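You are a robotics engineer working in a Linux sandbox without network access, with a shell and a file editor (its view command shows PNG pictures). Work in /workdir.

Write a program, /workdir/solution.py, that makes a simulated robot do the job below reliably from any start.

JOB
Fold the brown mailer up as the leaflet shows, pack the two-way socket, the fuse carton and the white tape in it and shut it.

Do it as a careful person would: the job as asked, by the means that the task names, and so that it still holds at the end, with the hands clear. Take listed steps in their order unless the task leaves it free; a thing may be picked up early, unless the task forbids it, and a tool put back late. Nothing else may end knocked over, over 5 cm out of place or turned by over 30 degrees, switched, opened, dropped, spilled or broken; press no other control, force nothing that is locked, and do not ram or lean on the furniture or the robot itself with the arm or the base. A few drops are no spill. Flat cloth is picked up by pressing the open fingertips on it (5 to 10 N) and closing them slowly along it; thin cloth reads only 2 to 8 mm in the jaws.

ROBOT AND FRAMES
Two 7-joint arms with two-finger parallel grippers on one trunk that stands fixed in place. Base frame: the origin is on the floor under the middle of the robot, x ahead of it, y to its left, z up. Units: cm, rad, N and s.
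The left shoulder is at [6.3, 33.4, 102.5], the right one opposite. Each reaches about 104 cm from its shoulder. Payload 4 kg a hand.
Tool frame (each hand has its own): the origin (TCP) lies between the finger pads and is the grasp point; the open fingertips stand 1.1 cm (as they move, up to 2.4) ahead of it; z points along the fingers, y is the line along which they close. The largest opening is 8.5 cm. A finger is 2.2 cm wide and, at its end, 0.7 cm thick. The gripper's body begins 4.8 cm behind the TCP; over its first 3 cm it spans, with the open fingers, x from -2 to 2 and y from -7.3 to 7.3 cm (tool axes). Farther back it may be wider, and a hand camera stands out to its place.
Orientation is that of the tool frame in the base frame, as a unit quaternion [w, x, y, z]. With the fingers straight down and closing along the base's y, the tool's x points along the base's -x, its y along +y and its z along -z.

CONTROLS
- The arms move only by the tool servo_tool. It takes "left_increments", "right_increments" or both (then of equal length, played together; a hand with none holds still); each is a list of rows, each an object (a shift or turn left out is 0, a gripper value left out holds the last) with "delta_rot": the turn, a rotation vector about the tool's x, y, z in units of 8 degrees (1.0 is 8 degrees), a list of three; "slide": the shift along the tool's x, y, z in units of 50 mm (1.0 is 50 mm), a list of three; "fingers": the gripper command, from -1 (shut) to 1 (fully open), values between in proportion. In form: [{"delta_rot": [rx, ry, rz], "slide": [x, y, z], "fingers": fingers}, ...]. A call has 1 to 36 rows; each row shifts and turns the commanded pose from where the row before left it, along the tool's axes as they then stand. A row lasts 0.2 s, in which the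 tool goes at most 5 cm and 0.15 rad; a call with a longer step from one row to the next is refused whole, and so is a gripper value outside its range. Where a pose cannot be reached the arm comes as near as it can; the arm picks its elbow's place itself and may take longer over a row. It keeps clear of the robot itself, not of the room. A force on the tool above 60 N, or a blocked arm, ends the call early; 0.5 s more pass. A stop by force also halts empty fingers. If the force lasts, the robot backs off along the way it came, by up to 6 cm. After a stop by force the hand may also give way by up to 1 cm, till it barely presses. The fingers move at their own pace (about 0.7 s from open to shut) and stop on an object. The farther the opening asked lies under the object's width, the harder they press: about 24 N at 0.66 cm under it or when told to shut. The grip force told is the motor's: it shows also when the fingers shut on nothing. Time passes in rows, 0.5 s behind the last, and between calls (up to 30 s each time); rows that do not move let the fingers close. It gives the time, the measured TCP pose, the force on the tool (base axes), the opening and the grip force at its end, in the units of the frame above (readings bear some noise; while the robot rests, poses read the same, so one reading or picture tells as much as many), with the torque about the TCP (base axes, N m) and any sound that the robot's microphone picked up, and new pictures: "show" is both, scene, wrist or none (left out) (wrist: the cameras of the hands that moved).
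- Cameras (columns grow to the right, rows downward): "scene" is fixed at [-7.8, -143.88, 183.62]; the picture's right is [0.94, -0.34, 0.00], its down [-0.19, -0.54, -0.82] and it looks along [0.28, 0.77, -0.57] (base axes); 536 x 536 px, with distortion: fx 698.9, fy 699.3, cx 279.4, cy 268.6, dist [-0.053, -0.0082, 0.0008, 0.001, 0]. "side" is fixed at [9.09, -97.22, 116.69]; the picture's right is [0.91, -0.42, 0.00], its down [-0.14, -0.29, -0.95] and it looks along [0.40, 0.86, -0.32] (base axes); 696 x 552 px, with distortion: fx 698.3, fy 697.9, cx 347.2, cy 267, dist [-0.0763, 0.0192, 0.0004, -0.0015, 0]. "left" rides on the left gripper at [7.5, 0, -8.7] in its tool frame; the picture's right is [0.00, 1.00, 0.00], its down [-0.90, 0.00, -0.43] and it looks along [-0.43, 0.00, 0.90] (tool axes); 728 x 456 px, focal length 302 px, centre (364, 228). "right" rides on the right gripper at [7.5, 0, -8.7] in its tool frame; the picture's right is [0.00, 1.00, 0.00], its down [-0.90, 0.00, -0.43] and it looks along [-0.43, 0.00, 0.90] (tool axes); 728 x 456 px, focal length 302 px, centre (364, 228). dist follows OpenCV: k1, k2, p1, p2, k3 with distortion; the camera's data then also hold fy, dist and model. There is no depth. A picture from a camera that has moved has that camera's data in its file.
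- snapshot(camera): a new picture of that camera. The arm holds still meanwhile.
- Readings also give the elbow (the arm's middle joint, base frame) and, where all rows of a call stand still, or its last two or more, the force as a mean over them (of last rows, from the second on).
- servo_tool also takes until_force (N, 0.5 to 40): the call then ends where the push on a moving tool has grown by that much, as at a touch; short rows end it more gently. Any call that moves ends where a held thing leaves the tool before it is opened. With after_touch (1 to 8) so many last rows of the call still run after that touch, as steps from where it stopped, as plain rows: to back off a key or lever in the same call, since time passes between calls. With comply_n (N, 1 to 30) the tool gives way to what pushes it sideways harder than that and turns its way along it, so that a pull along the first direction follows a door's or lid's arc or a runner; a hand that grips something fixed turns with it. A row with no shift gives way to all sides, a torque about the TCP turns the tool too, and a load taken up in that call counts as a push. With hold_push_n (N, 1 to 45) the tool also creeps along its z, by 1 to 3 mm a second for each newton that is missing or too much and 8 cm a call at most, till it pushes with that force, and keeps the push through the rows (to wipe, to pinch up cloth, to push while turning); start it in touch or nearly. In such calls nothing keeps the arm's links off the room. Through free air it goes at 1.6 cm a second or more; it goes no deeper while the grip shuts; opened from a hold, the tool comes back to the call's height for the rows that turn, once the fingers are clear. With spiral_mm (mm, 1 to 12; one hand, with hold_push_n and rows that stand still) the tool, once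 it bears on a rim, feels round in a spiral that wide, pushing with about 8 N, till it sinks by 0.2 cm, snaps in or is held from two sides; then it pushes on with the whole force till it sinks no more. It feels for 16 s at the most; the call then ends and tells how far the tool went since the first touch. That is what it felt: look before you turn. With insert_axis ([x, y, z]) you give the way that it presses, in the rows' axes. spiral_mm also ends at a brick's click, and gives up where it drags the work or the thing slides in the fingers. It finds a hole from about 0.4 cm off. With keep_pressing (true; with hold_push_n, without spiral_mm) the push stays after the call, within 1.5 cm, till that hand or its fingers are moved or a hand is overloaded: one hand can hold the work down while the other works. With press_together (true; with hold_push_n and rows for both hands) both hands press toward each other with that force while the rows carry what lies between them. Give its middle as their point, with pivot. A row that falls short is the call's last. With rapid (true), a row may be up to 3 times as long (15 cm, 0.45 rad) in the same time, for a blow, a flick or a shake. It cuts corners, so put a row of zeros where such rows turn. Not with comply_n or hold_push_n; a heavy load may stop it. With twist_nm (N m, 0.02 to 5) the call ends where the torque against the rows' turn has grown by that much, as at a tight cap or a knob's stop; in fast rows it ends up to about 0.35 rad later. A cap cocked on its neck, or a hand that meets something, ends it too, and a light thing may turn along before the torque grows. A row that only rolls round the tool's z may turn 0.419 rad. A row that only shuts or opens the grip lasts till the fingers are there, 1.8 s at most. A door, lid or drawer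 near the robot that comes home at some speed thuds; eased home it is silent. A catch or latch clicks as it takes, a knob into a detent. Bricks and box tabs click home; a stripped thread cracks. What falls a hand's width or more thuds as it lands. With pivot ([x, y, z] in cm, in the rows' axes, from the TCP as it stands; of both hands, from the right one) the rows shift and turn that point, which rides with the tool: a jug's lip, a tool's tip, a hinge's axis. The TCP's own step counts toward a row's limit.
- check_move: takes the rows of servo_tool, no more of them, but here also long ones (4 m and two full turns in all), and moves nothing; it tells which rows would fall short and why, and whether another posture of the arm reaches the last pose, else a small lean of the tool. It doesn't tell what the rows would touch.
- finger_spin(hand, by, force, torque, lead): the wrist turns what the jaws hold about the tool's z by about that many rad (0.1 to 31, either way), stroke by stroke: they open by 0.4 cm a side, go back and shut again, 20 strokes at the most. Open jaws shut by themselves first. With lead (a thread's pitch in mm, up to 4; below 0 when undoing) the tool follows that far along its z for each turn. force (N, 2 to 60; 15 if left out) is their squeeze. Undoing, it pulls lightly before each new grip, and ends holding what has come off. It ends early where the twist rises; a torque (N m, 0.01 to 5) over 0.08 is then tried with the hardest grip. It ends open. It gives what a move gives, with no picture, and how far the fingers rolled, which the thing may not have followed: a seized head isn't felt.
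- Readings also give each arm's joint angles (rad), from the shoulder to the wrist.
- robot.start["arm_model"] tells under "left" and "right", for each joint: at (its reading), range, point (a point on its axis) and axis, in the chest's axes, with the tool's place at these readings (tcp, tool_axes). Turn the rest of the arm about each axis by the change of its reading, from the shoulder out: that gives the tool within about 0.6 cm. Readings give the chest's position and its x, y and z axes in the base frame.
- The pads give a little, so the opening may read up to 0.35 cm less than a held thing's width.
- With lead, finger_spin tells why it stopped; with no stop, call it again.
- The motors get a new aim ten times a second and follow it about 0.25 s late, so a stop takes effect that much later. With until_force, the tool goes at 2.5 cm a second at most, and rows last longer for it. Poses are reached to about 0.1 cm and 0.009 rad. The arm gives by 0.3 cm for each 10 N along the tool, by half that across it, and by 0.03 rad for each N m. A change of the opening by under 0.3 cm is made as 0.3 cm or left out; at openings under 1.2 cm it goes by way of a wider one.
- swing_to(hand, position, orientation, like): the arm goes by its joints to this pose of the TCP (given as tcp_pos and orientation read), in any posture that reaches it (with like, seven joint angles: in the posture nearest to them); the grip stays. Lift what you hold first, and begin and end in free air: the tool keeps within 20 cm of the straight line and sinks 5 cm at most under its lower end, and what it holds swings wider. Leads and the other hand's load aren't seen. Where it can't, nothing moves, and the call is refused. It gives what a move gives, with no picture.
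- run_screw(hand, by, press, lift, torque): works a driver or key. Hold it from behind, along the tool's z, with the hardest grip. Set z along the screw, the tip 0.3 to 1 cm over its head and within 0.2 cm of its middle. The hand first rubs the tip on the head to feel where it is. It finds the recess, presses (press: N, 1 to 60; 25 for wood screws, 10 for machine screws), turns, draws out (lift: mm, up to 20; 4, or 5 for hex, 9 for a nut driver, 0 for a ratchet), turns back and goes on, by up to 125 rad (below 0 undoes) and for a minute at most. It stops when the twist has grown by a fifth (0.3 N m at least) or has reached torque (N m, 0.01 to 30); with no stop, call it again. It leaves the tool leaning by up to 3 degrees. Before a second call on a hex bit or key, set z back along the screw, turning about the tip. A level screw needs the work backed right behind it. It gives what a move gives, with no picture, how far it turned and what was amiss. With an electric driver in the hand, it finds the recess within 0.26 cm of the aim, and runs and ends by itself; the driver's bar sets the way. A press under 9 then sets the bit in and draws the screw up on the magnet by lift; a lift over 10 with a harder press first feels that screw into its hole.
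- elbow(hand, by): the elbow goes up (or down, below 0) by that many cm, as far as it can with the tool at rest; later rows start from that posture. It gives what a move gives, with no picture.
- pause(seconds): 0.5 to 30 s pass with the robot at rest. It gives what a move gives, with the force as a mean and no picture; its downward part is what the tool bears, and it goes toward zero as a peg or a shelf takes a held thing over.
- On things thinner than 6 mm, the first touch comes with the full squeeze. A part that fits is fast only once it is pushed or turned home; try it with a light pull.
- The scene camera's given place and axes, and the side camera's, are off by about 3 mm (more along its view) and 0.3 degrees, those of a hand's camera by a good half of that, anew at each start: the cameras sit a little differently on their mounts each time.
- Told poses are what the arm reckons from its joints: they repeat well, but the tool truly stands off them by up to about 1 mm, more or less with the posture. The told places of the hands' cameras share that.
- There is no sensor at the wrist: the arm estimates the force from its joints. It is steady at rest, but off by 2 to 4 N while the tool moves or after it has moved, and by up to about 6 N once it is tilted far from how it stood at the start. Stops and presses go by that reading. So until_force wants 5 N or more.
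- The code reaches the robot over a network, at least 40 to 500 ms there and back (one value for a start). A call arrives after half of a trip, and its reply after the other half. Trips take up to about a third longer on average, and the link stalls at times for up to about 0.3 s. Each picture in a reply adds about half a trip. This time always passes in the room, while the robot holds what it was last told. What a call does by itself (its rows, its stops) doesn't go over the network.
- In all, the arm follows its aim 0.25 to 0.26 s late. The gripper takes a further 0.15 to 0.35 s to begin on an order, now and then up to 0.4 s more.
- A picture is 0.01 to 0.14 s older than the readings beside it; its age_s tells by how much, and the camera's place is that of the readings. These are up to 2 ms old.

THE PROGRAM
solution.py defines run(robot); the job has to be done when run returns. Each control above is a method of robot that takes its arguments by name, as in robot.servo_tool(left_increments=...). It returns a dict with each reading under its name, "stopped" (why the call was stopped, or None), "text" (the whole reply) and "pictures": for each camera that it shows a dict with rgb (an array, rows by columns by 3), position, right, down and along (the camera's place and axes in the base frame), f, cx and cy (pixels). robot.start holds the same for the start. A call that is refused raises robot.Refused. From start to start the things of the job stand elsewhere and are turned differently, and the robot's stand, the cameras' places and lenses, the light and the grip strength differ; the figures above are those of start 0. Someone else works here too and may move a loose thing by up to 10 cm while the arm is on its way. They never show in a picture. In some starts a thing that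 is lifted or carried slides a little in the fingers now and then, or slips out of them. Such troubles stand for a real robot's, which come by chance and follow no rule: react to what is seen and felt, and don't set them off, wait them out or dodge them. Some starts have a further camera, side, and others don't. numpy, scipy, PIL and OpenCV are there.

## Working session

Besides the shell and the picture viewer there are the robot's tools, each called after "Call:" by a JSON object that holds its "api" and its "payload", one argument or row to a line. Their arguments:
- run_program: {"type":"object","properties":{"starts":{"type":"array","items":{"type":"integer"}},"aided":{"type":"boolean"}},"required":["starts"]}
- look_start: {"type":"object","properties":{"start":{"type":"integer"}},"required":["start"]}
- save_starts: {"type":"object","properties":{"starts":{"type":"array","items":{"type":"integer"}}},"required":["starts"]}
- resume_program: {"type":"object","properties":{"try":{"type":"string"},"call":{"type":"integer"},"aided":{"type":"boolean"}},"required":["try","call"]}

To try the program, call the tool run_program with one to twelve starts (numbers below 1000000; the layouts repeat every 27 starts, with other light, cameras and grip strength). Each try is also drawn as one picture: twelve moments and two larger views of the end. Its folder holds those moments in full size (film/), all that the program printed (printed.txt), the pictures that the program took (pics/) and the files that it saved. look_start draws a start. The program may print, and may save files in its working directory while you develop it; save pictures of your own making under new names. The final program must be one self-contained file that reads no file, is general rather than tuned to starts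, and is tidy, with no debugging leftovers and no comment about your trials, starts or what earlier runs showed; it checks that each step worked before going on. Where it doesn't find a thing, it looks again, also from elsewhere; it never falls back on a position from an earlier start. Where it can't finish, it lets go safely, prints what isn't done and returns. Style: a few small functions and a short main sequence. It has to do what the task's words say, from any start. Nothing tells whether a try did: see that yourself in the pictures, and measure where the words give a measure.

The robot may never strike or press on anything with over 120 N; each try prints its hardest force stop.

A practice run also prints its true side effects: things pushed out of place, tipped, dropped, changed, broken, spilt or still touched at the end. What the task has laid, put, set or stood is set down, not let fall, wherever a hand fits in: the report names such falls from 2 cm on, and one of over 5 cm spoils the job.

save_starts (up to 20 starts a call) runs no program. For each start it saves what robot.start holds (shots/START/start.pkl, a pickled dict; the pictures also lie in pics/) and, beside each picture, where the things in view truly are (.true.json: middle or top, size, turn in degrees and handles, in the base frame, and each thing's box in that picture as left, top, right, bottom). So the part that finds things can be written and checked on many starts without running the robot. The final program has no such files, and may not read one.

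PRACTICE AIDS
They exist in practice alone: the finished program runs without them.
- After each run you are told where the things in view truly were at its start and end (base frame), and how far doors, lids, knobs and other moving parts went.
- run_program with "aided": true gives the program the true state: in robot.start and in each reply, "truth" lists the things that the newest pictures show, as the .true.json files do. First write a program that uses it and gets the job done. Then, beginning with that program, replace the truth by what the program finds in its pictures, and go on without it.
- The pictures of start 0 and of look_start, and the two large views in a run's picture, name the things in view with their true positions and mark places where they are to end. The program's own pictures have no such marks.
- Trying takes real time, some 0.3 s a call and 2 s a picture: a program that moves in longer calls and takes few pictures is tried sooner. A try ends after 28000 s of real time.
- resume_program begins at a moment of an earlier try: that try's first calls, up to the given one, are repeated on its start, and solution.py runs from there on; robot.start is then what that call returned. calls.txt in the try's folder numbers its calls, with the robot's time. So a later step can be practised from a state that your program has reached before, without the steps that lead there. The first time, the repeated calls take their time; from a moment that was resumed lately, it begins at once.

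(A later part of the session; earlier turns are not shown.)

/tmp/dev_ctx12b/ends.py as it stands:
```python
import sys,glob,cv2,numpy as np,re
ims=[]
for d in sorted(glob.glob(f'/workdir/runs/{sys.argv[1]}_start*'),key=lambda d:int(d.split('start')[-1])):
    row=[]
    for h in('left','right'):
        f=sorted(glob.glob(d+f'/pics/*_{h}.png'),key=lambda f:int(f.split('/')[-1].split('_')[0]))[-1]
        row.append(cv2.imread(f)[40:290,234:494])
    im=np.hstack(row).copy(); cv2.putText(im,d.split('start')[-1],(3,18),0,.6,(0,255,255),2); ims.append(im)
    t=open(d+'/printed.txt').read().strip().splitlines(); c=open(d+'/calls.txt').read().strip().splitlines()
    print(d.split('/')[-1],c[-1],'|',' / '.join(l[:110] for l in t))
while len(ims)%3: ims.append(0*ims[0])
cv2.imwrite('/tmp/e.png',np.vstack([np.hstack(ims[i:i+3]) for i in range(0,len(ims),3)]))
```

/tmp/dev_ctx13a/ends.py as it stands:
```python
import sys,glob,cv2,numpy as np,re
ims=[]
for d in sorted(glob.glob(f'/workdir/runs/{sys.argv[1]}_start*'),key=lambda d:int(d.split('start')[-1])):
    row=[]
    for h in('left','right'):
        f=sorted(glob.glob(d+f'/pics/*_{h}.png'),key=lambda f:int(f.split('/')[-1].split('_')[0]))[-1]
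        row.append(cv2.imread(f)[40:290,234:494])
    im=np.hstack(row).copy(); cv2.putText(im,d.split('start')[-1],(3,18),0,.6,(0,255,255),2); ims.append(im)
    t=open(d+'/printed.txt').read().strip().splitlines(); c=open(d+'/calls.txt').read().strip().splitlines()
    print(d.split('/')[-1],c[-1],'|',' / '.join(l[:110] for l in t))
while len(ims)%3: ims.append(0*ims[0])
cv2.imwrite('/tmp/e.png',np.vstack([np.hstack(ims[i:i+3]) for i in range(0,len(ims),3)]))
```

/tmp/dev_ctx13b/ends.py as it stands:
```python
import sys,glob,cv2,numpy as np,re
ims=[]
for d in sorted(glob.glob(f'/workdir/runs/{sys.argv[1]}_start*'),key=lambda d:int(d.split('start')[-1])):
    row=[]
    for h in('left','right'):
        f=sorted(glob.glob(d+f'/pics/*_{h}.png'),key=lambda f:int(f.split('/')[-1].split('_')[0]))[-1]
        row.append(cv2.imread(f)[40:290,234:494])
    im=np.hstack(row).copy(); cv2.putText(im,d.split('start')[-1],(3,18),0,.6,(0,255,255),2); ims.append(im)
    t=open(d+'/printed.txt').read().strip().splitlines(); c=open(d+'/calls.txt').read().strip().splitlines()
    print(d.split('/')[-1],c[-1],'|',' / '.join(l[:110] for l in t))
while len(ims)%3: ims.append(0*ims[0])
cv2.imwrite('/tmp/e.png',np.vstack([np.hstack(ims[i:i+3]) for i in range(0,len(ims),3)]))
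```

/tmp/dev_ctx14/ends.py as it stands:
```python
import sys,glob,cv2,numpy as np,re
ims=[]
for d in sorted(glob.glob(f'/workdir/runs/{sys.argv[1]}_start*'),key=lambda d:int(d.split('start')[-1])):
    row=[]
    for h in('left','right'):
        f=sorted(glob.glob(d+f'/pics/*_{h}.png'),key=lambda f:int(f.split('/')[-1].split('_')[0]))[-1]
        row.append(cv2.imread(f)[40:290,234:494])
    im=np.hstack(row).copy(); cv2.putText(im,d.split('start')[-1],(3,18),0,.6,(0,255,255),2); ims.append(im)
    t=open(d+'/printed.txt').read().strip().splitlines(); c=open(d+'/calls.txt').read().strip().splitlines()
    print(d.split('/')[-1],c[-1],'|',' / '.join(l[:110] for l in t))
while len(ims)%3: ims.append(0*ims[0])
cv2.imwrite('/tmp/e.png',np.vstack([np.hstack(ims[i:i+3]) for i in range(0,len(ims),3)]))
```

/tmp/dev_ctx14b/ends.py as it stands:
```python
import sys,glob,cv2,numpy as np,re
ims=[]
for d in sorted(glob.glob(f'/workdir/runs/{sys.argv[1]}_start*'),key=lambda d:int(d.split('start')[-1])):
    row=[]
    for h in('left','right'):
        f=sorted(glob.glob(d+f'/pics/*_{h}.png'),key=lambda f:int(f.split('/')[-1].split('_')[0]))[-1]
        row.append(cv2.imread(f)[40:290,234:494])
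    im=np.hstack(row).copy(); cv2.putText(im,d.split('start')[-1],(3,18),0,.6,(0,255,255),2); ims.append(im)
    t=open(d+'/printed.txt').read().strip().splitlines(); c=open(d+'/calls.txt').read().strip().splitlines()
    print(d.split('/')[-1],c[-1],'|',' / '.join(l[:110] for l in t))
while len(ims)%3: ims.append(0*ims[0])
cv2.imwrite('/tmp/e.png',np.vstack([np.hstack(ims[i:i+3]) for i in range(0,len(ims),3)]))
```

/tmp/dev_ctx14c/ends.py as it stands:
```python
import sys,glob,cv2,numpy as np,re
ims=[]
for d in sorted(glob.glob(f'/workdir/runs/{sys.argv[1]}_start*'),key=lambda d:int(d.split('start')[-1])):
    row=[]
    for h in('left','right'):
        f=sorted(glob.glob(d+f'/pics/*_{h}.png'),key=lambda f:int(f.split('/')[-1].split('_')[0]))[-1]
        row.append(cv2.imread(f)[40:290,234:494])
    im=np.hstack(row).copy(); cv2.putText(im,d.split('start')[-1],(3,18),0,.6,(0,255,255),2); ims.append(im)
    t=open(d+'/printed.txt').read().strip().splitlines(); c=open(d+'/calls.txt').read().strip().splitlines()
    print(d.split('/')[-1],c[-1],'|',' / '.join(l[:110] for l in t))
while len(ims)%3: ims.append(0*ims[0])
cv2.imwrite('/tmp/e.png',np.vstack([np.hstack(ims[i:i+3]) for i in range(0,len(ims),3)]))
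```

Call:
{"api": "run_program", "payload": {
  "starts": [233,234,235,236,237,238,239,240,241,242,243,244]
}}

```text
start 233: the program ran to its end; ended at 1389 s after 528 calls; force stops 0; side effects: none; picture: runs/098_start233/film.png
truly, at the start (base frame, cm): brown mailer middle [48.2, -1.7, 72.1], turned -118.0 degrees; two-way socket middle [47.2, -25.2, 73.0], turned 45.0 degrees; brown mailer inside top [48.6, -1.9, 72.3], turned -118.0 degrees; fuse carton middle [55.7, -37.8, 72.9], turned -172.0 degrees; white tape middle [70.2, 15.9, 72.9], turned 44.0 degrees; brown mailer left wall top middle [56.1, 12.7, 72.1], turned to 0.0 degrees (shut 90.0, open 0.0); brown mailer left outer wall middle [54.4, 9.7, 72.1], turned to -0.0 degrees (shut 90.0, open 0.0); brown mailer left inner wall middle [57.7, 15.8, 72.1], turned to 0.0 degrees (shut 90.0, open 0.0); brown mailer left front ear middle [46.3, 12.9, 72.1], turned to -0.0 degrees (shut 90.0, open 0.0); brown mailer right lid wing middle [58.4, -19.8, 72.1], turned to 0.0 degrees (shut 90.0, open 0.0); brown mailer left back ear middle [61.6, 4.7, 72.1], turned to 0.0 degrees (shut 90.0, open 0.0); brown mailer right back ear middle [50.1, -16.4, 72.1], turned to 0.0 degrees (shut 90.0, open 0.0); brown mailer front wall middle [40.5, 2.4, 72.1], turned to 0.0 degrees (shut 90.0, open 0.0); brown mailer back wall middle [56.0, -5.9, 72.1], turned to -0.0 degrees (shut 90.0, open 0.0); brown mailer right inner wall middle [38.8, -19.2, 72.1], turned to 0.0 degrees (shut 90.0, open 0.0); brown mailer left lid wing middle [68.9, -0.4, 72.1], turned to 0.0 degrees (shut 90.0, open 0.0)
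truly, at the end (base frame, cm): brown mailer middle [52.9, -0.8, 72.1], turned -90.0 degrees; two-way socket middle [53.5, -6.7, 73.3], turned 180.0 degrees; brown mailer inside top [53.3, -0.8, 72.3], turned -90.0 degrees; fuse carton middle [53.3, 4.6, 73.2], turned 2.0 degrees; white tape middle [53.5, -0.8, 73.2], turned -140.0 degrees
truly, parts that move: brown mailer left wall top turns from 90 (shut) to 0 (open) degrees: 0 at the start, -0.5 to 91.7 on the way, 88.6 at the end; brown mailer left outer wall turns from 90 (shut) to 0 (open) degrees: -0 at the start, -0 to 90.5 on the way, 89.6 at the end; brown mailer left inner wall turns from 90 (shut) to 0 (open) degrees: 0 at the start, 0 to 140.8 on the way, 90.7 at the end; brown mailer left front ear turns from 90 (shut) to 0 (open) degrees: -0 at the start, -43.4 to 147.7 on the way, 89.5 at the end; brown mailer right lid wing turns from 90 (shut) to 0 (open) degrees: 0 at the start, 0 to 157.4 on the way, 90.7 at the end; brown mailer left back ear turns from 90 (shut) to 0 (open) degrees: 0 at the start, -44.3 to 146.7 on the way, 89.5 at the end; brown mailer right back ear turns from 90 (shut) to 0 (open) degrees: 0 at the start, -44.3 to 146 on the way, 89.5 at the end; brown mailer front wall turns from 90 (shut) to 0 (open) degrees: 0 at the start, 0 to 150.7 on the way, 89.2 at the end
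The mailer is folded, packed and shut.

start 234: the program ran to its end; ended at 1476 s after 529 calls; force stops 0; side effects: none; picture: runs/098_start234/film.png
truly, at the start (base frame, cm): brown mailer middle [38.9, 3.4, 72.1], turned -110.0 degrees; two-way socket middle [36.8, -29.3, 73.0], turned -37.0 degrees; brown mailer inside top [39.3, 3.3, 72.3], turned -110.0 degrees; fuse carton middle [59.6, -25.0, 72.9], turned -52.0 degrees; white tape middle [61.7, 23.5, 72.9], turned -32.0 degrees; brown mailer left inner wall middle [45.9, 22.1, 72.1], turned to 0.0 degrees (shut 90.0, open 0.0); brown mailer left wall top middle [44.7, 18.9, 72.1], turned to 0.0 degrees (shut 90.0, open 0.0); brown mailer left back ear middle [51.2, 11.7, 72.1], turned to 0.0 degrees (shut 90.0, open 0.0); brown mailer left outer wall middle [43.5, 15.6, 72.1], turned to -0.0 degrees (shut 90.0, open 0.0); brown mailer left lid wing middle [59.2, 7.7, 72.1], turned to 0.0 degrees (shut 90.0, open 0.0); brown mailer left front ear middle [35.0, 17.7, 72.1], turned to -0.0 degrees (shut 90.0, open 0.0); brown mailer right lid wing middle [51.5, -13.0, 72.1], turned to 0.0 degrees (shut 90.0, open 0.0); brown mailer back wall middle [47.2, 0.4, 72.1], turned to -0.0 degrees (shut 90.0, open 0.0); brown mailer right back ear middle [42.9, -10.8, 72.1], turned to 0.0 degrees (shut 90.0, open 0.0); brown mailer right inner wall middle [32.0, -15.2, 72.1], turned to 0.0 degrees (shut 90.0, open 0.0); brown mailer lid middle [55.3, -2.7, 72.1], turned to -0.0 degrees (shut 90.0, open 0.0)
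truly, at the end (base frame, cm): brown mailer middle [53.1, -0.7, 72.1], turned -90.0 degrees; two-way socket middle [53.6, -6.7, 73.3], turned -180.0 degrees; brown mailer inside top [53.5, -0.7, 72.3], turned -90.0 degrees; fuse carton middle [53.5, 4.9, 73.2], turned -179.0 degrees; white tape middle [53.3, -0.8, 73.2], turned 150.0 degrees; red plug shell middle [54.8, 57.9, 74.2], turned -90.0 degrees; green plug shell middle [54.8, 65.2, 74.2], turned -50.0 degrees; yellow plug shell middle [62.1, 57.9, 74.2], turned -70.0 degrees; blue plug shell middle [62.1, 65.2, 74.2], turned -30.0 degrees
truly, parts that move: brown mailer left inner wall turns from 90 (shut) to 0 (open) degrees: 0 at the start, 0 to 140.1 on the way, 88.6 at the end; brown mailer left wall top turns from 90 (shut) to 0 (open) degrees: 0 at the start, -0.5 to 93.9 on the way, 90.7 at the end; brown mailer left back ear turns from 90 (shut) to 0 (open) degrees: 0 at the start, -48.3 to 144.4 on the way, 89.5 at the end; brown mailer left outer wall turns from 90 (shut) to 0 (open) degrees: -0 at the start, -0 to 90.5 on the way, 89.6 at the end; brown mailer left lid wing turns from 90 (shut) to 0 (open) degrees: 0 at the start, -20.8 to 155.9 on the way, 93.1 at the end; brown mailer left front ear turns from 90 (shut) to 0 (open) degrees: -0 at the start, -45.8 to 149.2 on the way, 89.5 at the end; brown mailer right lid wing turns from 90 (shut) to 0 (open) degrees: 0 at the start, 0 to 155.8 on the way, 92.9 at the end; brown mailer back wall turns from 90 (shut) to 0 (open) degrees: -0 at the start, -0 to 153.2 on the way, 91.1 at the end
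The mailer is folded, packed and shut.

start 235: the program ran to its end; ended at 1569 s after 573 calls; force stops 0; side effects: none; picture: runs/098_start235/film.png
truly, at the start (base frame, cm): brown mailer middle [56.3, 16.1, 72.2], turned 139.0 degrees; two-way socket middle [66.2, -10.6, 73.0], turned -123.0 degrees; brown mailer inside top [56.0, 15.8, 72.3], turned 139.0 degrees; fuse carton middle [67.6, -20.8, 72.9], turned 62.0 degrees; white tape middle [77.4, 39.9, 72.9], turned 52.0 degrees; brown mailer left lid wing middle [53.1, -4.4, 72.2], turned to -0.0 degrees (shut 90.0, open 0.0); brown mailer right outer wall middle [46.5, 24.6, 72.2], turned to 0.0 degrees (shut 90.0, open 0.0); brown mailer left back ear middle [59.6, 1.6, 72.2], turned to -0.0 degrees (shut 90.0, open 0.0); brown mailer right wall top middle [43.9, 26.9, 72.2], turned to -0.0 degrees (shut 90.0, open 0.0); brown mailer tuck flap middle [39.3, -3.3, 72.1], turned to 0.0 degrees (shut 90.0, open 0.0); brown mailer right front ear middle [52.9, 30.5, 72.2], turned to -0.0 degrees (shut 90.0, open 0.0); brown mailer lid middle [44.8, 2.9, 72.2], turned to -0.0 degrees (shut 90.0, open 0.0); brown mailer right inner wall middle [41.3, 29.2, 72.2], turned to -0.0 degrees (shut 90.0, open 0.0); brown mailer right back ear middle [41.5, 17.4, 72.2], turned to -0.0 degrees (shut 90.0, open 0.0); brown mailer front wall middle [62.0, 22.7, 72.2], turned to -0.0 degrees (shut 90.0, open 0.0); brown mailer back wall middle [50.5, 9.4, 72.2], turned to 0.0 degrees (shut 90.0, open 0.0)
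truly, at the end (base frame, cm): brown mailer middle [53.1, -0.3, 72.1], turned -90.0 degrees; two-way socket middle [53.6, -6.3, 73.3], turned 0.0 degrees; brown mailer inside top [53.5, -0.3, 72.3], turned -90.0 degrees; fuse carton middle [53.5, 5.1, 73.2], turned -179.0 degrees; white tape middle [53.5, -0.4, 73.2], turned -143.0 degrees
truly, parts that move: brown mailer left lid wing turns from 90 (shut) to 0 (open) degrees: -0 at the start, -20.6 to 155.1 on the way, 92.5 at the end; brown mailer right outer wall turns from 90 (shut) to 0 (open) degrees: 0 at the start, 0 to 90.5 on the way, 89.6 at the end; brown mailer left back ear turns from 90 (shut) to 0 (open) degrees: -0 at the start, -44.4 to 145.6 on the way, 89.5 at the end; brown mailer right wall top turns from 90 (shut) to 0 (open) degrees: -0 at the start, -0.6 to 93.9 on the way, 92 at the end; brown mailer tuck flap turns from 90 (shut) to 0 (open) degrees: 0 at the start, 0 to 118 on the way, 88.9 at the end; brown mailer right front ear turns from 90 (shut) to 0 (open) degrees: -0 at the start, -44.2 to 149.3 on the way, 89.5 at the end; brown mailer lid turns from 90 (shut) to 0 (open) degrees: -0 at the start, -26.8 to 90.8 on the way, 90.7 at the end; brown mailer right inner wall turns from 90 (shut) to 0 (open) degrees: -0 at the start, -0 to 138.3 on the way, 87.4 at the end
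The mailer is folded, packed and shut.

start 236: the program ran to its end; ended at 1485 s after 551 calls; force stops 0; side effects: none; picture: runs/098_start236/film.png
truly, at the start (base frame, cm): brown mailer middle [49.0, 1.6, 72.2], turned -64.0 degrees; two-way socket middle [75.2, -24.4, 73.0], turned 80.0 degrees; brown mailer inside top [49.4, 1.8, 72.3], turned -64.0 degrees; fuse carton middle [42.1, -22.7, 72.9], turned 7.0 degrees; white tape middle [72.5, 25.7, 72.9], turned -62.0 degrees; brown mailer left outer wall middle [43.3, 13.3, 72.2], turned to 0.0 degrees (shut 90.0, open 0.0); brown mailer left wall top middle [41.8, 16.4, 72.2], turned to -0.0 degrees (shut 90.0, open 0.0); brown mailer left inner wall middle [40.3, 19.5, 72.2], turned to -0.0 degrees (shut 90.0, open 0.0); brown mailer left back ear middle [51.6, 16.2, 72.2], turned to -0.0 degrees (shut 90.0, open 0.0); brown mailer left front ear middle [36.0, 8.6, 72.2], turned to -0.0 degrees (shut 90.0, open 0.0); brown mailer right front ear middle [46.5, -13.0, 72.2], turned to -0.0 degrees (shut 90.0, open 0.0); brown mailer right inner wall middle [57.7, -16.3, 72.2], turned to -0.0 degrees (shut 90.0, open 0.0); brown mailer right wall top middle [56.2, -13.2, 72.2], turned to -0.0 degrees (shut 90.0, open 0.0); brown mailer right outer wall middle [54.7, -10.1, 72.2], turned to 0.0 degrees (shut 90.0, open 0.0); brown mailer back wall middle [57.0, 5.4, 72.2], turned to 0.0 degrees (shut 90.0, open 0.0); brown mailer front wall middle [41.1, -2.3, 72.2], turned to -0.0 degrees (shut 90.0, open 0.0)
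truly, at the end (base frame, cm): brown mailer middle [53.1, 0.0, 72.1], turned -90.0 degrees; two-way socket middle [53.4, -5.8, 73.3], turned 180.0 degrees; brown mailer inside top [53.5, 0.0, 72.3], turned -90.0 degrees; fuse carton middle [53.3, 5.6, 73.2], turned -179.0 degrees; white tape middle [53.6, 0.0, 73.2], turned 113.0 degrees
truly, parts that move: brown mailer left outer wall turns from 90 (shut) to 0 (open) degrees: 0 at the start, 0 to 90.5 on the way, 89.6 at the end; brown mailer left wall top turns from 90 (shut) to 0 (open) degrees: -0 at the start, -0.3 to 91.6 on the way, 88.4 at the end; brown mailer left inner wall turns from 90 (shut) to 0 (open) degrees: -0 at the start, -0 to 140.2 on the way, 90.9 at the end; brown mailer left back ear turns from 90 (shut) to 0 (open) degrees: -0 at the start, -43.5 to 144.2 on the way, 89.5 at the end; brown mailer left front ear turns from 90 (shut) to 0 (open) degrees: -0 at the start, -37.5 to 145 on the way, 89.5 at the end; brown mailer right front ear turns from 90 (shut) to 0 (open) degrees: -0 at the start, -37.5 to 152 on the way, 89.5 at the end; brown mailer right inner wall turns from 90 (shut) to 0 (open) degrees: -0 at the start, -0 to 138.1 on the way, 90.3 at the end; brown mailer right wall top turns from 90 (shut) to 0 (open) degrees: -0 at the start, -0.6 to 91 on the way, 89.1 at the end
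The mailer is folded, packed and shut.

start 237: the program ran to its end; ended at 1456 s after 550 calls; force stops 0; side effects: none; picture: runs/098_start237/film.png
truly, at the start (base frame, cm): brown mailer middle [50.9, 10.7, 72.2], turned 145.0 degrees; two-way socket middle [52.8, -27.1, 73.0], turned 77.0 degrees; brown mailer inside top [50.6, 10.4, 72.3], turned 145.0 degrees; fuse carton middle [73.3, -25.3, 72.9], turned -153.0 degrees; white tape middle [68.0, 29.2, 72.9], turned -15.0 degrees; brown mailer left lid wing middle [49.9, -9.9, 72.2], turned to -0.0 degrees (shut 90.0, open 0.0); brown mailer right front ear middle [46.0, 24.7, 72.2], turned to -0.0 degrees (shut 90.0, open 0.0); brown mailer tuck flap middle [36.1, -10.3, 72.1], turned to 0.0 degrees (shut 90.0, open 0.0); brown mailer left back ear middle [55.7, -3.3, 72.2], turned to -0.0 degrees (shut 90.0, open 0.0); brown mailer front wall middle [55.9, 17.9, 72.2], turned to -0.0 degrees (shut 90.0, open 0.0); brown mailer lid middle [40.9, -3.6, 72.2], turned to 0.0 degrees (shut 90.0, open 0.0); brown mailer right outer wall middle [40.2, 18.2, 72.2], turned to -0.0 degrees (shut 90.0, open 0.0); brown mailer right wall top middle [37.4, 20.2, 72.2], turned to -0.0 degrees (shut 90.0, open 0.0); brown mailer right inner wall middle [34.6, 22.2, 72.2], turned to -0.0 degrees (shut 90.0, open 0.0); brown mailer back wall middle [45.8, 3.5, 72.2], turned to -0.0 degrees (shut 90.0, open 0.0); brown mailer right back ear middle [36.1, 10.5, 72.2], turned to -0.0 degrees (shut 90.0, open 0.0)
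truly, at the end (base frame, cm): brown mailer middle [53.1, -0.5, 72.1], turned -90.0 degrees; two-way socket middle [53.5, -6.4, 73.3], turned 0.0 degrees; brown mailer inside top [53.5, -0.5, 72.3], turned -90.0 degrees; fuse carton middle [53.5, 5.0, 73.2], turned 1.0 degrees; white tape middle [53.3, -0.6, 73.2], turned 163.0 degrees
truly, parts that move: brown mailer left lid wing turns from 90 (shut) to 0 (open) degrees: -0 at the start, -20.5 to 155.6 on the way, 92.8 at the end; brown mailer right front ear turns from 90 (shut) to 0 (open) degrees: -0 at the start, -40.1 to 148.5 on the way, 89.5 at the end; brown mailer tuck flap turns from 90 (shut) to 0 (open) degrees: 0 at the start, -0.5 to 118.8 on the way, 90.2 at the end; brown mailer left back ear turns from 90 (shut) to 0 (open) degrees: -0 at the start, -41.9 to 146.5 on the way, 89.5 at the end; brown mailer front wall turns from 90 (shut) to 0 (open) degrees: -0 at the start, -0 to 149.9 on the way, 89.2 at the end; brown mailer lid turns from 90 (shut) to 0 (open) degrees: 0 at the start, -28.2 to 89.4 on the way, 89.4 at the end; brown mailer right outer wall turns from 90 (shut) to 0 (open) degrees: -0 at the start, -0 to 90.5 on the way, 89.6 at the end; brown mailer right wall top turns from 90 (shut) to 0 (open) degrees: -0 at the start, -0.6 to 93.2 on the way, 91.2 at the end
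The mailer is folded, packed and shut.

start 238: the program ran to its end; ended at 1359 s after 530 calls; force stops 0; side effects: none; picture: runs/098_start238/film.png
truly, at the start (base frame, cm): brown mailer middle [43.3, -8.1, 72.1], turned -112.0 degrees; two-way socket middle [60.6, -19.7, 73.3], turned 62.0 degrees; brown mailer inside top [43.7, -8.3, 72.3], turned -112.0 degrees; fuse carton middle [71.9, -31.6, 72.9], turned -5.0 degrees; white tape middle [61.6, 15.4, 72.9], turned 137.0 degrees; brown mailer right back ear middle [46.8, -22.5, 72.1], turned to 0.0 degrees (shut 90.0, open 0.0); brown mailer right lid wing middle [55.3, -24.9, 72.1], turned to 0.0 degrees (shut 90.0, open 0.0); brown mailer right outer wall middle [38.4, -20.2, 72.1], turned to 0.0 degrees (shut 90.0, open 0.0); brown mailer right wall top middle [37.1, -23.4, 72.1], turned to 0.0 degrees (shut 90.0, open 0.0); brown mailer right inner wall middle [35.8, -26.6, 72.1], turned to 0.0 degrees (shut 90.0, open 0.0); brown mailer back wall middle [51.5, -11.5, 72.1], turned to -0.0 degrees (shut 90.0, open 0.0); brown mailer left inner wall middle [50.8, 10.3, 72.1], turned to -0.0 degrees (shut 90.0, open 0.0); brown mailer lid middle [59.5, -14.7, 72.1], turned to -0.0 degrees (shut 90.0, open 0.0); brown mailer left wall top middle [49.5, 7.1, 72.1], turned to -0.0 degrees (shut 90.0, open 0.0); brown mailer left front ear middle [39.8, 6.2, 72.2], turned to -0.0 degrees (shut 90.0, open 0.0); brown mailer left outer wall middle [48.2, 3.9, 72.1], turned to -0.0 degrees (shut 90.0, open 0.0)
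truly, at the end (base frame, cm): brown mailer middle [53.0, -0.1, 72.1], turned -90.0 degrees; two-way socket middle [53.5, -6.0, 73.3], turned -2.0 degrees; brown mailer inside top [53.4, -0.1, 72.3], turned -90.0 degrees; fuse carton middle [53.4, 5.3, 73.2], turned -179.0 degrees; white tape middle [53.5, -0.2, 73.2], turned -38.0 degrees; red plug shell middle [64.8, 57.9, 74.2], turned -90.0 degrees
truly, parts that move: brown mailer right back ear turns from 90 (shut) to 0 (open) degrees: 0 at the start, -43.2 to 145.1 on the way, 89.5 at the end; brown mailer right lid wing turns from 90 (shut) to 0 (open) degrees: 0 at the start, 0 to 154.9 on the way, 90.4 at the end; brown mailer right outer wall turns from 90 (shut) to 0 (open) degrees: 0 at the start, 0 to 90.5 on the way, 89.6 at the end; brown mailer right wall top turns from 90 (shut) to 0 (open) degrees: 0 at the start, -0.6 to 94 on the way, 92 at the end; brown mailer right inner wall turns from 90 (shut) to 0 (open) degrees: 0 at the start, 0 to 138.4 on the way, 87.4 at the end; brown mailer back wall turns from 90 (shut) to 0 (open) degrees: -0 at the start, -0 to 151.9 on the way, 91 at the end; brown mailer left inner wall turns from 90 (shut) to 0 (open) degrees: -0 at the start, -0 to 139.4 on the way, 88.6 at the end; brown mailer lid turns from 90 (shut) to 0 (open) degrees: -0 at the start, -28.3 to 89.8 on the way, 89.7 at the end
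The mailer is folded, packed and shut.

start 239: the program ran to its end; ended at 1370 s after 527 calls; force stops 0; side effects: none; picture: runs/098_start239/film.png
truly, at the start (base frame, cm): brown mailer middle [45.9, 3.8, 72.2], turned -131.0 degrees; two-way socket middle [48.7, -26.1, 73.0], turned -8.0 degrees; brown mailer inside top [46.2, 3.5, 72.3], turned -131.0 degrees; fuse carton middle [59.1, -26.4, 72.9], turned 39.0 degrees; white tape middle [58.3, 29.2, 72.9], turned 149.0 degrees; brown mailer left front ear middle [47.3, 18.5, 72.2], turned to -0.0 degrees (shut 90.0, open 0.0); brown mailer left wall top middle [56.8, 16.2, 72.2], turned to -0.0 degrees (shut 90.0, open 0.0); brown mailer left inner wall middle [59.0, 18.7, 72.2], turned to -0.0 degrees (shut 90.0, open 0.0); brown mailer left outer wall middle [54.5, 13.5, 72.2], turned to 0.0 degrees (shut 90.0, open 0.0); brown mailer front wall middle [39.3, 9.6, 72.2], turned to -0.0 degrees (shut 90.0, open 0.0); brown mailer right lid wing middle [51.8, -16.0, 72.2], turned to -0.0 degrees (shut 90.0, open 0.0); brown mailer left back ear middle [60.3, 7.1, 72.2], turned to -0.0 degrees (shut 90.0, open 0.0); brown mailer right back ear middle [44.5, -11.0, 72.2], turned to -0.0 degrees (shut 90.0, open 0.0); mailer leaflet middle [80.7, 13.5, 85.3], turned -70.0 degrees; brown mailer back wall middle [52.5, -2.0, 72.2], turned to 0.0 degrees (shut 90.0, open 0.0); brown mailer right inner wall middle [32.8, -11.2, 72.2], turned to -0.0 degrees (shut 90.0, open 0.0)
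truly, at the end (base frame, cm): brown mailer middle [52.9, -1.0, 72.1], turned -90.0 degrees; two-way socket middle [52.7, -7.0, 73.3], turned 180.0 degrees; brown mailer inside top [53.3, -1.0, 72.3], turned -90.0 degrees; fuse carton middle [52.6, 4.9, 73.2], turned -180.0 degrees; white tape middle [52.8, -1.1, 73.2], turned -36.0 degrees; red plug shell middle [54.8, 62.9, 74.2], turned -90.0 degrees; yellow plug shell middle [62.1, 62.9, 74.2], turned -70.0 degrees; green plug shell middle [54.8, 70.2, 74.2], turned -50.0 degrees
truly, parts that move: brown mailer left front ear turns from 90 (shut) to 0 (open) degrees: -0 at the start, -45.3 to 152.3 on the way, 89.5 at the end; brown mailer left wall top turns from 90 (shut) to 0 (open) degrees: -0 at the start, -0.2 to 93.8 on the way, 90.2 at the end; brown mailer left inner wall turns from 90 (shut) to 0 (open) degrees: -0 at the start, -0 to 139.1 on the way, 89.2 at the end; brown mailer left outer wall turns from 90 (shut) to 0 (open) degrees: 0 at the start, -0.1 to 90.6 on the way, 89.6 at the end; brown mailer front wall turns from 90 (shut) to 0 (open) degrees: -0 at the start, -0 to 151.2 on the way, 89.2 at the end; brown mailer right lid wing turns from 90 (shut) to 0 (open) degrees: -0 at the start, -0 to 157.3 on the way, 93.8 at the end; brown mailer left back ear turns from 90 (shut) to 0 (open) degrees: -0 at the start, -47.7 to 144.5 on the way, 89.5 at the end; brown mailer right back ear turns from 90 (shut) to 0 (open) degrees: -0 at the start, -47.7 to 143.2 on the way, 89.5 at the end
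The mailer is folded, packed and shut.

start 240: the program ran to its end; ended at 1465 s after 530 calls; force stops 0; side effects: none; picture: runs/098_start240/film.png
truly, at the start (base frame, cm): brown mailer middle [52.9, -4.5, 72.2], turned -47.0 degrees; two-way socket middle [69.8, -31.8, 73.0], turned 53.0 degrees; brown mailer inside top [53.2, -4.3, 72.3], turned -47.0 degrees; fuse carton middle [49.4, -30.5, 72.9], turned 111.0 degrees; white tape middle [56.7, 24.9, 72.9], turned -97.0 degrees; brown mailer left outer wall middle [44.0, 4.9, 72.2], turned to 0.0 degrees (shut 90.0, open 0.0); brown mailer left wall top middle [41.6, 7.4, 72.2], turned to -0.0 degrees (shut 90.0, open 0.0); brown mailer left back ear middle [51.0, 10.1, 72.2], turned to -0.0 degrees (shut 90.0, open 0.0); brown mailer left inner wall middle [39.2, 9.9, 72.2], turned to -0.0 degrees (shut 90.0, open 0.0); brown mailer right front ear middle [54.9, -19.2, 72.2], turned to -0.0 degrees (shut 90.0, open 0.0); brown mailer left front ear middle [38.4, -1.8, 72.2], turned to -0.0 degrees (shut 90.0, open 0.0); brown mailer left lid wing middle [58.0, 15.5, 72.2], turned to -0.0 degrees (shut 90.0, open 0.0); brown mailer back wall middle [59.3, 1.5, 72.2], turned to 0.0 degrees (shut 90.0, open 0.0); brown mailer front wall middle [46.6, -10.6, 72.2], turned to -0.0 degrees (shut 90.0, open 0.0); brown mailer right inner wall middle [66.7, -19.0, 72.2], turned to -0.0 degrees (shut 90.0, open 0.0); brown mailer right wall top middle [64.3, -16.5, 72.2], turned to -0.0 degrees (shut 90.0, open 0.0)
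truly, at the end (base frame, cm): brown mailer middle [53.1, -0.7, 72.1], turned -90.0 degrees; two-way socket middle [53.6, -6.7, 73.3], turned 0.0 degrees; brown mailer inside top [53.5, -0.7, 72.3], turned -90.0 degrees; fuse carton middle [53.5, 4.9, 73.2], turned 1.0 degrees; white tape middle [53.2, -0.8, 73.2], turned 87.0 degrees; red plug shell middle [64.8, 57.9, 74.2], turned -90.0 degrees
truly, parts that move: brown mailer left outer wall turns from 90 (shut) to 0 (open) degrees: 0 at the start, 0 to 90.5 on the way, 89.6 at the end; brown mailer left wall top turns from 90 (shut) to 0 (open) degrees: -0 at the start, -0 to 94 on the way, 90.9 at the end; brown mailer left back ear turns from 90 (shut) to 0 (open) degrees: -0 at the start, -43.2 to 145.2 on the way, 89.5 at the end; brown mailer left inner wall turns from 90 (shut) to 0 (open) degrees: -0 at the start, -0 to 139.8 on the way, 88.4 at the end; brown mailer right front ear turns from 90 (shut) to 0 (open) degrees: -0 at the start, -41.8 to 147.7 on the way, 89.5 at the end; brown mailer left front ear turns from 90 (shut) to 0 (open) degrees: -0 at the start, -41.8 to 152.1 on the way, 89.5 at the end; brown mailer left lid wing turns from 90 (shut) to 0 (open) degrees: -0 at the start, -20.7 to 157.5 on the way, 94 at the end; brown mailer back wall turns from 90 (shut) to 0 (open) degrees: 0 at the start, 0 to 151.8 on the way, 91.1 at the end
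The mailer is folded, packed and shut.

start 241: the program ran to its end; ended at 1498 s after 529 calls; force stops 0; side effects: none; picture: runs/098_start241/film.png
truly, at the start (base frame, cm): brown mailer middle [37.2, 3.7, 72.1], turned -62.0 degrees; two-way socket middle [65.1, -32.5, 73.0], turned 41.0 degrees; brown mailer inside top [37.6, 3.9, 72.3], turned -62.0 degrees; fuse carton middle [62.4, -18.5, 72.9], turned 82.0 degrees; white tape middle [58.3, 31.0, 72.9], turned 99.0 degrees; brown mailer right inner wall middle [46.6, -13.9, 72.1], turned to 0.0 degrees (shut 90.0, open 0.0); brown mailer left lid wing middle [47.5, 21.7, 72.1], turned to 0.0 degrees (shut 90.0, open 0.0); brown mailer lid middle [52.6, 11.9, 72.1], turned to -0.0 degrees (shut 90.0, open 0.0); brown mailer tuck flap middle [59.9, 15.8, 72.1], turned to -0.0 degrees (shut 90.0, open 0.0); brown mailer right wall top middle [45.0, -10.8, 72.1], turned to 0.0 degrees (shut 90.0, open 0.0); brown mailer back wall middle [45.0, 7.9, 72.1], turned to -0.0 degrees (shut 90.0, open 0.0); brown mailer left back ear middle [39.2, 18.4, 72.1], turned to 0.0 degrees (shut 90.0, open 0.0); brown mailer right outer wall middle [43.3, -7.7, 72.1], turned to -0.0 degrees (shut 90.0, open 0.0); brown mailer right front ear middle [35.2, -10.9, 72.1], turned to -0.0 degrees (shut 90.0, open 0.0); brown mailer right lid wing middle [57.8, 2.2, 72.1], turned to 0.0 degrees (shut 90.0, open 0.0); brown mailer right back ear middle [50.5, -2.8, 72.1], turned to 0.0 degrees (shut 90.0, open 0.0)
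truly, at the end (base frame, cm): brown mailer middle [53.0, -0.1, 72.1], turned -90.0 degrees; two-way socket middle [53.7, -6.2, 73.3], turned 0.0 degrees; brown mailer inside top [53.4, -0.1, 72.3], turned -90.0 degrees; fuse carton middle [54.6, 5.5, 73.2], turned -4.0 degrees; white tape middle [53.8, -0.3, 73.2], turned -83.0 degrees; red plug shell middle [59.9, 57.9, 74.2], turned -90.0 degrees; green plug shell middle [59.9, 65.1, 74.2], turned -50.0 degrees; yellow plug shell middle [67.1, 57.9, 74.2], turned -70.0 degrees
truly, parts that move: brown mailer right inner wall turns from 90 (shut) to 0 (open) degrees: 0 at the start, 0 to 139.2 on the way, 87.4 at the end; brown mailer left lid wing turns from 90 (shut) to 0 (open) degrees: 0 at the start, -20.3 to 156.4 on the way, 93.3 at the end; brown mailer lid turns from 90 (shut) to 0 (open) degrees: -0 at the start, -29.2 to 89.1 on the way, 89.1 at the end; brown mailer tuck flap turns from 90 (shut) to 0 (open) degrees: -0 at the start, -0 to 119.9 on the way, 90.5 at the end; brown mailer right wall top turns from 90 (shut) to 0 (open) degrees: 0 at the start, -0.7 to 93.9 on the way, 91.9 at the end; brown mailer back wall turns from 90 (shut) to 0 (open) degrees: -0 at the start, -0 to 152.3 on the way, 91.1 at the end; brown mailer left back ear turns from 90 (shut) to 0 (open) degrees: 0 at the start, -44.9 to 146.5 on the way, 89.5 at the end; brown mailer right outer wall turns from 90 (shut) to 0 (open) degrees: -0 at the start, -0 to 90.5 on the way, 89.6 at the end
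The mailer is folded, packed and shut.

start 242: the program ran to its end; ended at 1364 s after 528 calls; force stops 0; side effects: none; picture: runs/098_start242/film.png
truly, at the start (base frame, cm): brown mailer middle [38.5, -7.9, 72.1], turned -83.0 degrees; two-way socket middle [51.6, -28.4, 73.0], turned -84.0 degrees; brown mailer inside top [38.9, -7.8, 72.3], turned -83.0 degrees; fuse carton middle [59.6, -33.5, 72.9], turned 129.0 degrees; white tape middle [63.9, 10.7, 72.9], turned -151.0 degrees; brown mailer left back ear middle [45.8, 5.0, 72.1], turned to 0.0 degrees (shut 90.0, open 0.0); brown mailer left outer wall middle [37.0, 5.0, 72.1], turned to -0.0 degrees (shut 90.0, open 0.0); brown mailer left lid wing middle [54.6, 5.1, 72.1], turned to 0.0 degrees (shut 90.0, open 0.0); brown mailer left wall top middle [36.6, 8.5, 72.1], turned to 0.0 degrees (shut 90.0, open 0.0); brown mailer left inner wall middle [36.2, 11.9, 72.1], turned to 0.0 degrees (shut 90.0, open 0.0); brown mailer back wall middle [47.3, -6.9, 72.1], turned to -0.0 degrees (shut 90.0, open 0.0); brown mailer lid middle [55.9, -5.9, 72.1], turned to -0.0 degrees (shut 90.0, open 0.0); brown mailer left front ear middle [28.6, 3.0, 72.1], turned to -0.0 degrees (shut 90.0, open 0.0); brown mailer right inner wall middle [40.8, -27.7, 72.1], turned to 0.0 degrees (shut 90.0, open 0.0); brown mailer right wall top middle [40.4, -24.3, 72.1], turned to 0.0 degrees (shut 90.0, open 0.0); brown mailer right outer wall middle [40.0, -20.8, 72.1], turned to -0.0 degrees (shut 90.0, open 0.0)
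truly, at the end (base frame, cm): brown mailer middle [52.9, -0.4, 72.1], turned -90.0 degrees; two-way socket middle [53.8, -6.4, 73.3], turned -179.0 degrees; brown mailer inside top [53.3, -0.4, 72.3], turned -90.0 degrees; fuse carton middle [54.8, 5.1, 73.2], turned 172.0 degrees; white tape middle [53.4, -0.4, 73.2], turned 37.0 degrees; red plug shell middle [59.9, 47.9, 74.2], turned -90.0 degrees; green plug shell middle [59.8, 55.2, 74.2], turned -50.0 degrees; yellow plug shell middle [67.1, 47.9, 74.2], turned -70.0 degrees
truly, parts that move: brown mailer left back ear turns from 90 (shut) to 0 (open) degrees: 0 at the start, -41.6 to 144.4 on the way, 89.5 at the end; brown mailer left outer wall turns from 90 (shut) to 0 (open) degrees: -0 at the start, -0 to 90.5 on the way, 89.6 at the end; brown mailer left lid wing turns from 90 (shut) to 0 (open) degrees: 0 at the start, -21.1 to 159.3 on the way, 95 at the end; brown mailer left wall top turns from 90 (shut) to 0 (open) degrees: 0 at the start, 0 to 93.5 on the way, 90.3 at the end; brown mailer left inner wall turns from 90 (shut) to 0 (open) degrees: 0 at the start, 0 to 138.3 on the way, 89.1 at the end; brown mailer back wall turns from 90 (shut) to 0 (open) degrees: -0 at the start, -0 to 151.4 on the way, 91 at the end; brown mailer lid turns from 90 (shut) to 0 (open) degrees: -0 at the start, -28.2 to 89.9 on the way, 89.8 at the end; brown mailer left front ear turns from 90 (shut) to 0 (open) degrees: -0 at the start, -47.5 to 149.4 on the way, 89.5 at the end
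The mailer is folded, packed and shut.

start 243: the program ran to its end; ended at 1462 s after 529 calls; force stops 0; side effects: none; picture: runs/098_start243/film.png
truly, at the start (base frame, cm): brown mailer middle [31.0, -16.2, 72.1], turned -93.0 degrees; two-way socket middle [53.8, -25.4, 73.3], turned -116.0 degrees; brown mailer inside top [31.4, -16.2, 72.3], turned -93.0 degrees; fuse carton middle [64.7, -31.6, 72.9], turned 77.0 degrees; white tape middle [44.8, 14.1, 72.9], turned -154.0 degrees; brown mailer left wall top middle [32.0, 0.3, 72.2], turned to -0.0 degrees (shut 90.0, open 0.0); brown mailer left inner wall middle [32.2, 3.7, 72.2], turned to -0.0 degrees (shut 90.0, open 0.0); brown mailer left back ear middle [40.4, -4.7, 72.2], turned to 0.0 degrees (shut 90.0, open 0.0); brown mailer left outer wall middle [31.8, -3.2, 72.2], turned to -0.0 degrees (shut 90.0, open 0.0); brown mailer left lid wing middle [49.1, -6.2, 72.1], turned to 0.0 degrees (shut 90.0, open 0.0); brown mailer left front ear middle [23.1, -3.7, 72.2], turned to -0.0 degrees (shut 90.0, open 0.0); brown mailer back wall middle [39.8, -16.7, 72.1], turned to -0.0 degrees (shut 90.0, open 0.0); brown mailer lid middle [48.5, -17.2, 72.1], turned to -0.0 degrees (shut 90.0, open 0.0); brown mailer right lid wing middle [47.9, -28.2, 72.1], turned to 0.0 degrees (shut 90.0, open 0.0); brown mailer front wall middle [22.3, -15.7, 72.1], turned to 0.0 degrees (shut 90.0, open 0.0); brown mailer right back ear middle [39.0, -28.6, 72.1], turned to 0.0 degrees (shut 90.0, open 0.0)
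truly, at the end (base frame, cm): brown mailer middle [53.0, -0.7, 72.1], turned -90.0 degrees; two-way socket middle [53.6, -6.5, 73.3], turned 0.0 degrees; brown mailer inside top [53.4, -0.7, 72.3], turned -90.0 degrees; fuse carton middle [53.2, 4.9, 73.2], turned 1.0 degrees; white tape middle [53.6, -0.7, 73.2], turned 33.0 degrees; red plug shell middle [54.8, 52.9, 74.2], turned -90.0 degrees; green plug shell middle [54.8, 60.2, 74.2], turned -50.0 degrees; yellow plug shell middle [62.1, 52.9, 74.2], turned -70.0 degrees; blue plug shell middle [62.1, 60.2, 74.2], turned -30.0 degrees
truly, parts that move: brown mailer left wall top turns from 90 (shut) to 0 (open) degrees: -0 at the start, -0 to 94 on the way, 90.8 at the end; brown mailer left inner wall turns from 90 (shut) to 0 (open) degrees: -0 at the start, -0 to 139.3 on the way, 88.5 at the end; brown mailer left back ear turns from 90 (shut) to 0 (open) degrees: 0 at the start, -49.3 to 146 on the way, 89.5 at the end; brown mailer left outer wall turns from 90 (shut) to 0 (open) degrees: -0 at the start, -0 to 90.5 on the way, 89.6 at the end; brown mailer left lid wing turns from 90 (shut) to 0 (open) degrees: 0 at the start, -20.3 to 157.2 on the way, 93.8 at the end; brown mailer left front ear turns from 90 (shut) to 0 (open) degrees: -0 at the start, -49 to 148.5 on the way, 89.5 at the end; brown mailer back wall turns from 90 (shut) to 0 (open) degrees: -0 at the start, -0 to 153.5 on the way, 91.1 at the end; brown mailer lid turns from 90 (shut) to 0 (open) degrees: -0 at the start, -29.8 to 89.2 on the way, 89.1 at the end
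The mailer is folded, packed and shut.

start 244: the program ran to its end; ended at 1412 s after 532 calls; force stops 0; side effects: none; picture: runs/098_start244/film.png
truly, at the start (base frame, cm): brown mailer middle [47.3, 12.0, 72.2], turned -94.0 degrees; two-way socket middle [40.6, -16.3, 73.0], turned 0.0 degrees; brown mailer inside top [47.7, 12.0, 72.3], turned -94.0 degrees; fuse carton middle [57.7, -16.9, 72.9], turned 133.0 degrees; white tape middle [58.2, 37.5, 72.9], turned 35.0 degrees; brown mailer left outer wall middle [48.1, 25.0, 72.2], turned to 0.0 degrees (shut 90.0, open 0.0); brown mailer right inner wall middle [46.0, -7.8, 72.2], turned to -0.0 degrees (shut 90.0, open 0.0); brown mailer left wall top middle [48.3, 28.5, 72.2], turned to -0.0 degrees (shut 90.0, open 0.0); brown mailer left back ear middle [56.7, 23.5, 72.2], turned to -0.0 degrees (shut 90.0, open 0.0); brown mailer left inner wall middle [48.5, 31.9, 72.2], turned to -0.0 degrees (shut 90.0, open 0.0); brown mailer left front ear middle [39.4, 24.5, 72.2], turned to -0.0 degrees (shut 90.0, open 0.0); brown mailer right wall top middle [46.3, -4.4, 72.2], turned to -0.0 degrees (shut 90.0, open 0.0); brown mailer back wall middle [56.1, 11.5, 72.2], turned to 0.0 degrees (shut 90.0, open 0.0); brown mailer right outer wall middle [46.5, -0.9, 72.2], turned to 0.0 degrees (shut 90.0, open 0.0); brown mailer front wall middle [38.5, 12.6, 72.2], turned to -0.0 degrees (shut 90.0, open 0.0); brown mailer right front ear middle [37.9, 0.6, 72.2], turned to -0.0 degrees (shut 90.0, open 0.0)
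truly, at the end (base frame, cm): brown mailer middle [53.0, -0.3, 72.1], turned -90.0 degrees; two-way socket middle [53.9, -6.3, 73.3], turned 180.0 degrees; brown mailer inside top [53.4, -0.3, 72.3], turned -90.0 degrees; fuse carton middle [53.7, 5.3, 73.2], turned 1.0 degrees; white tape middle [53.7, -0.5, 73.2], turned -147.0 degrees
truly, parts that move: brown mailer left outer wall turns from 90 (shut) to 0 (open) degrees: 0 at the start, 0 to 90.5 on the way, 89.6 at the end; brown mailer right inner wall turns from 90 (shut) to 0 (open) degrees: -0 at the start, -0 to 140.6 on the way, 89 at the end; brown mailer left wall top turns from 90 (shut) to 0 (open) degrees: -0 at the start, -0 to 93.9 on the way, 90.7 at the end; brown mailer left back ear turns from 90 (shut) to 0 (open) degrees: -0 at the start, -44.9 to 146.7 on the way, 89.5 at the end; brown mailer left inner wall turns from 90 (shut) to 0 (open) degrees: -0 at the start, -0 to 141.2 on the way, 88.6 at the end; brown mailer left front ear turns from 90 (shut) to 0 (open) degrees: -0 at the start, -46.1 to 149.7 on the way, 89.5 at the end; brown mailer right wall top turns from 90 (shut) to 0 (open) degrees: -0 at the start, -0.6 to 92.5 on the way, 90.3 at the end; brown mailer back wall turns from 90 (shut) to 0 (open) degrees: 0 at the start, 0 to 152.3 on the way, 91.1 at the end
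The mailer is folded, packed and shut.
```

```bash
cd /workdir; python3 dev/ends.py 098; cmp solution.py runs/098_start244/solution.py && echo same; wc -l solution.py; python3 -m py_compile solution.py && echo compiled
```

```text
098_start233 528 1389.2 s swing_to | The mailer is folded, packed and shut.
098_start234 529 1475.6 s swing_to | The mailer is folded, packed and shut.
098_start235 573 1569.1 s swing_to | The mailer is folded, packed and shut.
098_start236 551 1484.8 s swing_to | The mailer is folded, packed and shut.
098_start237 550 1456.1 s swing_to | The mailer is folded, packed and shut.
098_start238 530 1358.6 s swing_to | The mailer is folded, packed and shut.
098_start239 527 1369.5 s swing_to | The mailer is folded, packed and shut.
098_start240 530 1464.5 s swing_to | The mailer is folded, packed and shut.
098_start241 529 1498.1 s swing_to | The mailer is folded, packed and shut.
098_start242 528 1363.5 s swing_to | The mailer is folded, packed and shut.
098_start243 529 1462.0 s swing_to | The mailer is folded, packed and shut.
098_start244 532 1412.3 s swing_to | The mailer is folded, packed and shut.
same
1435 solution.py
compiled
```

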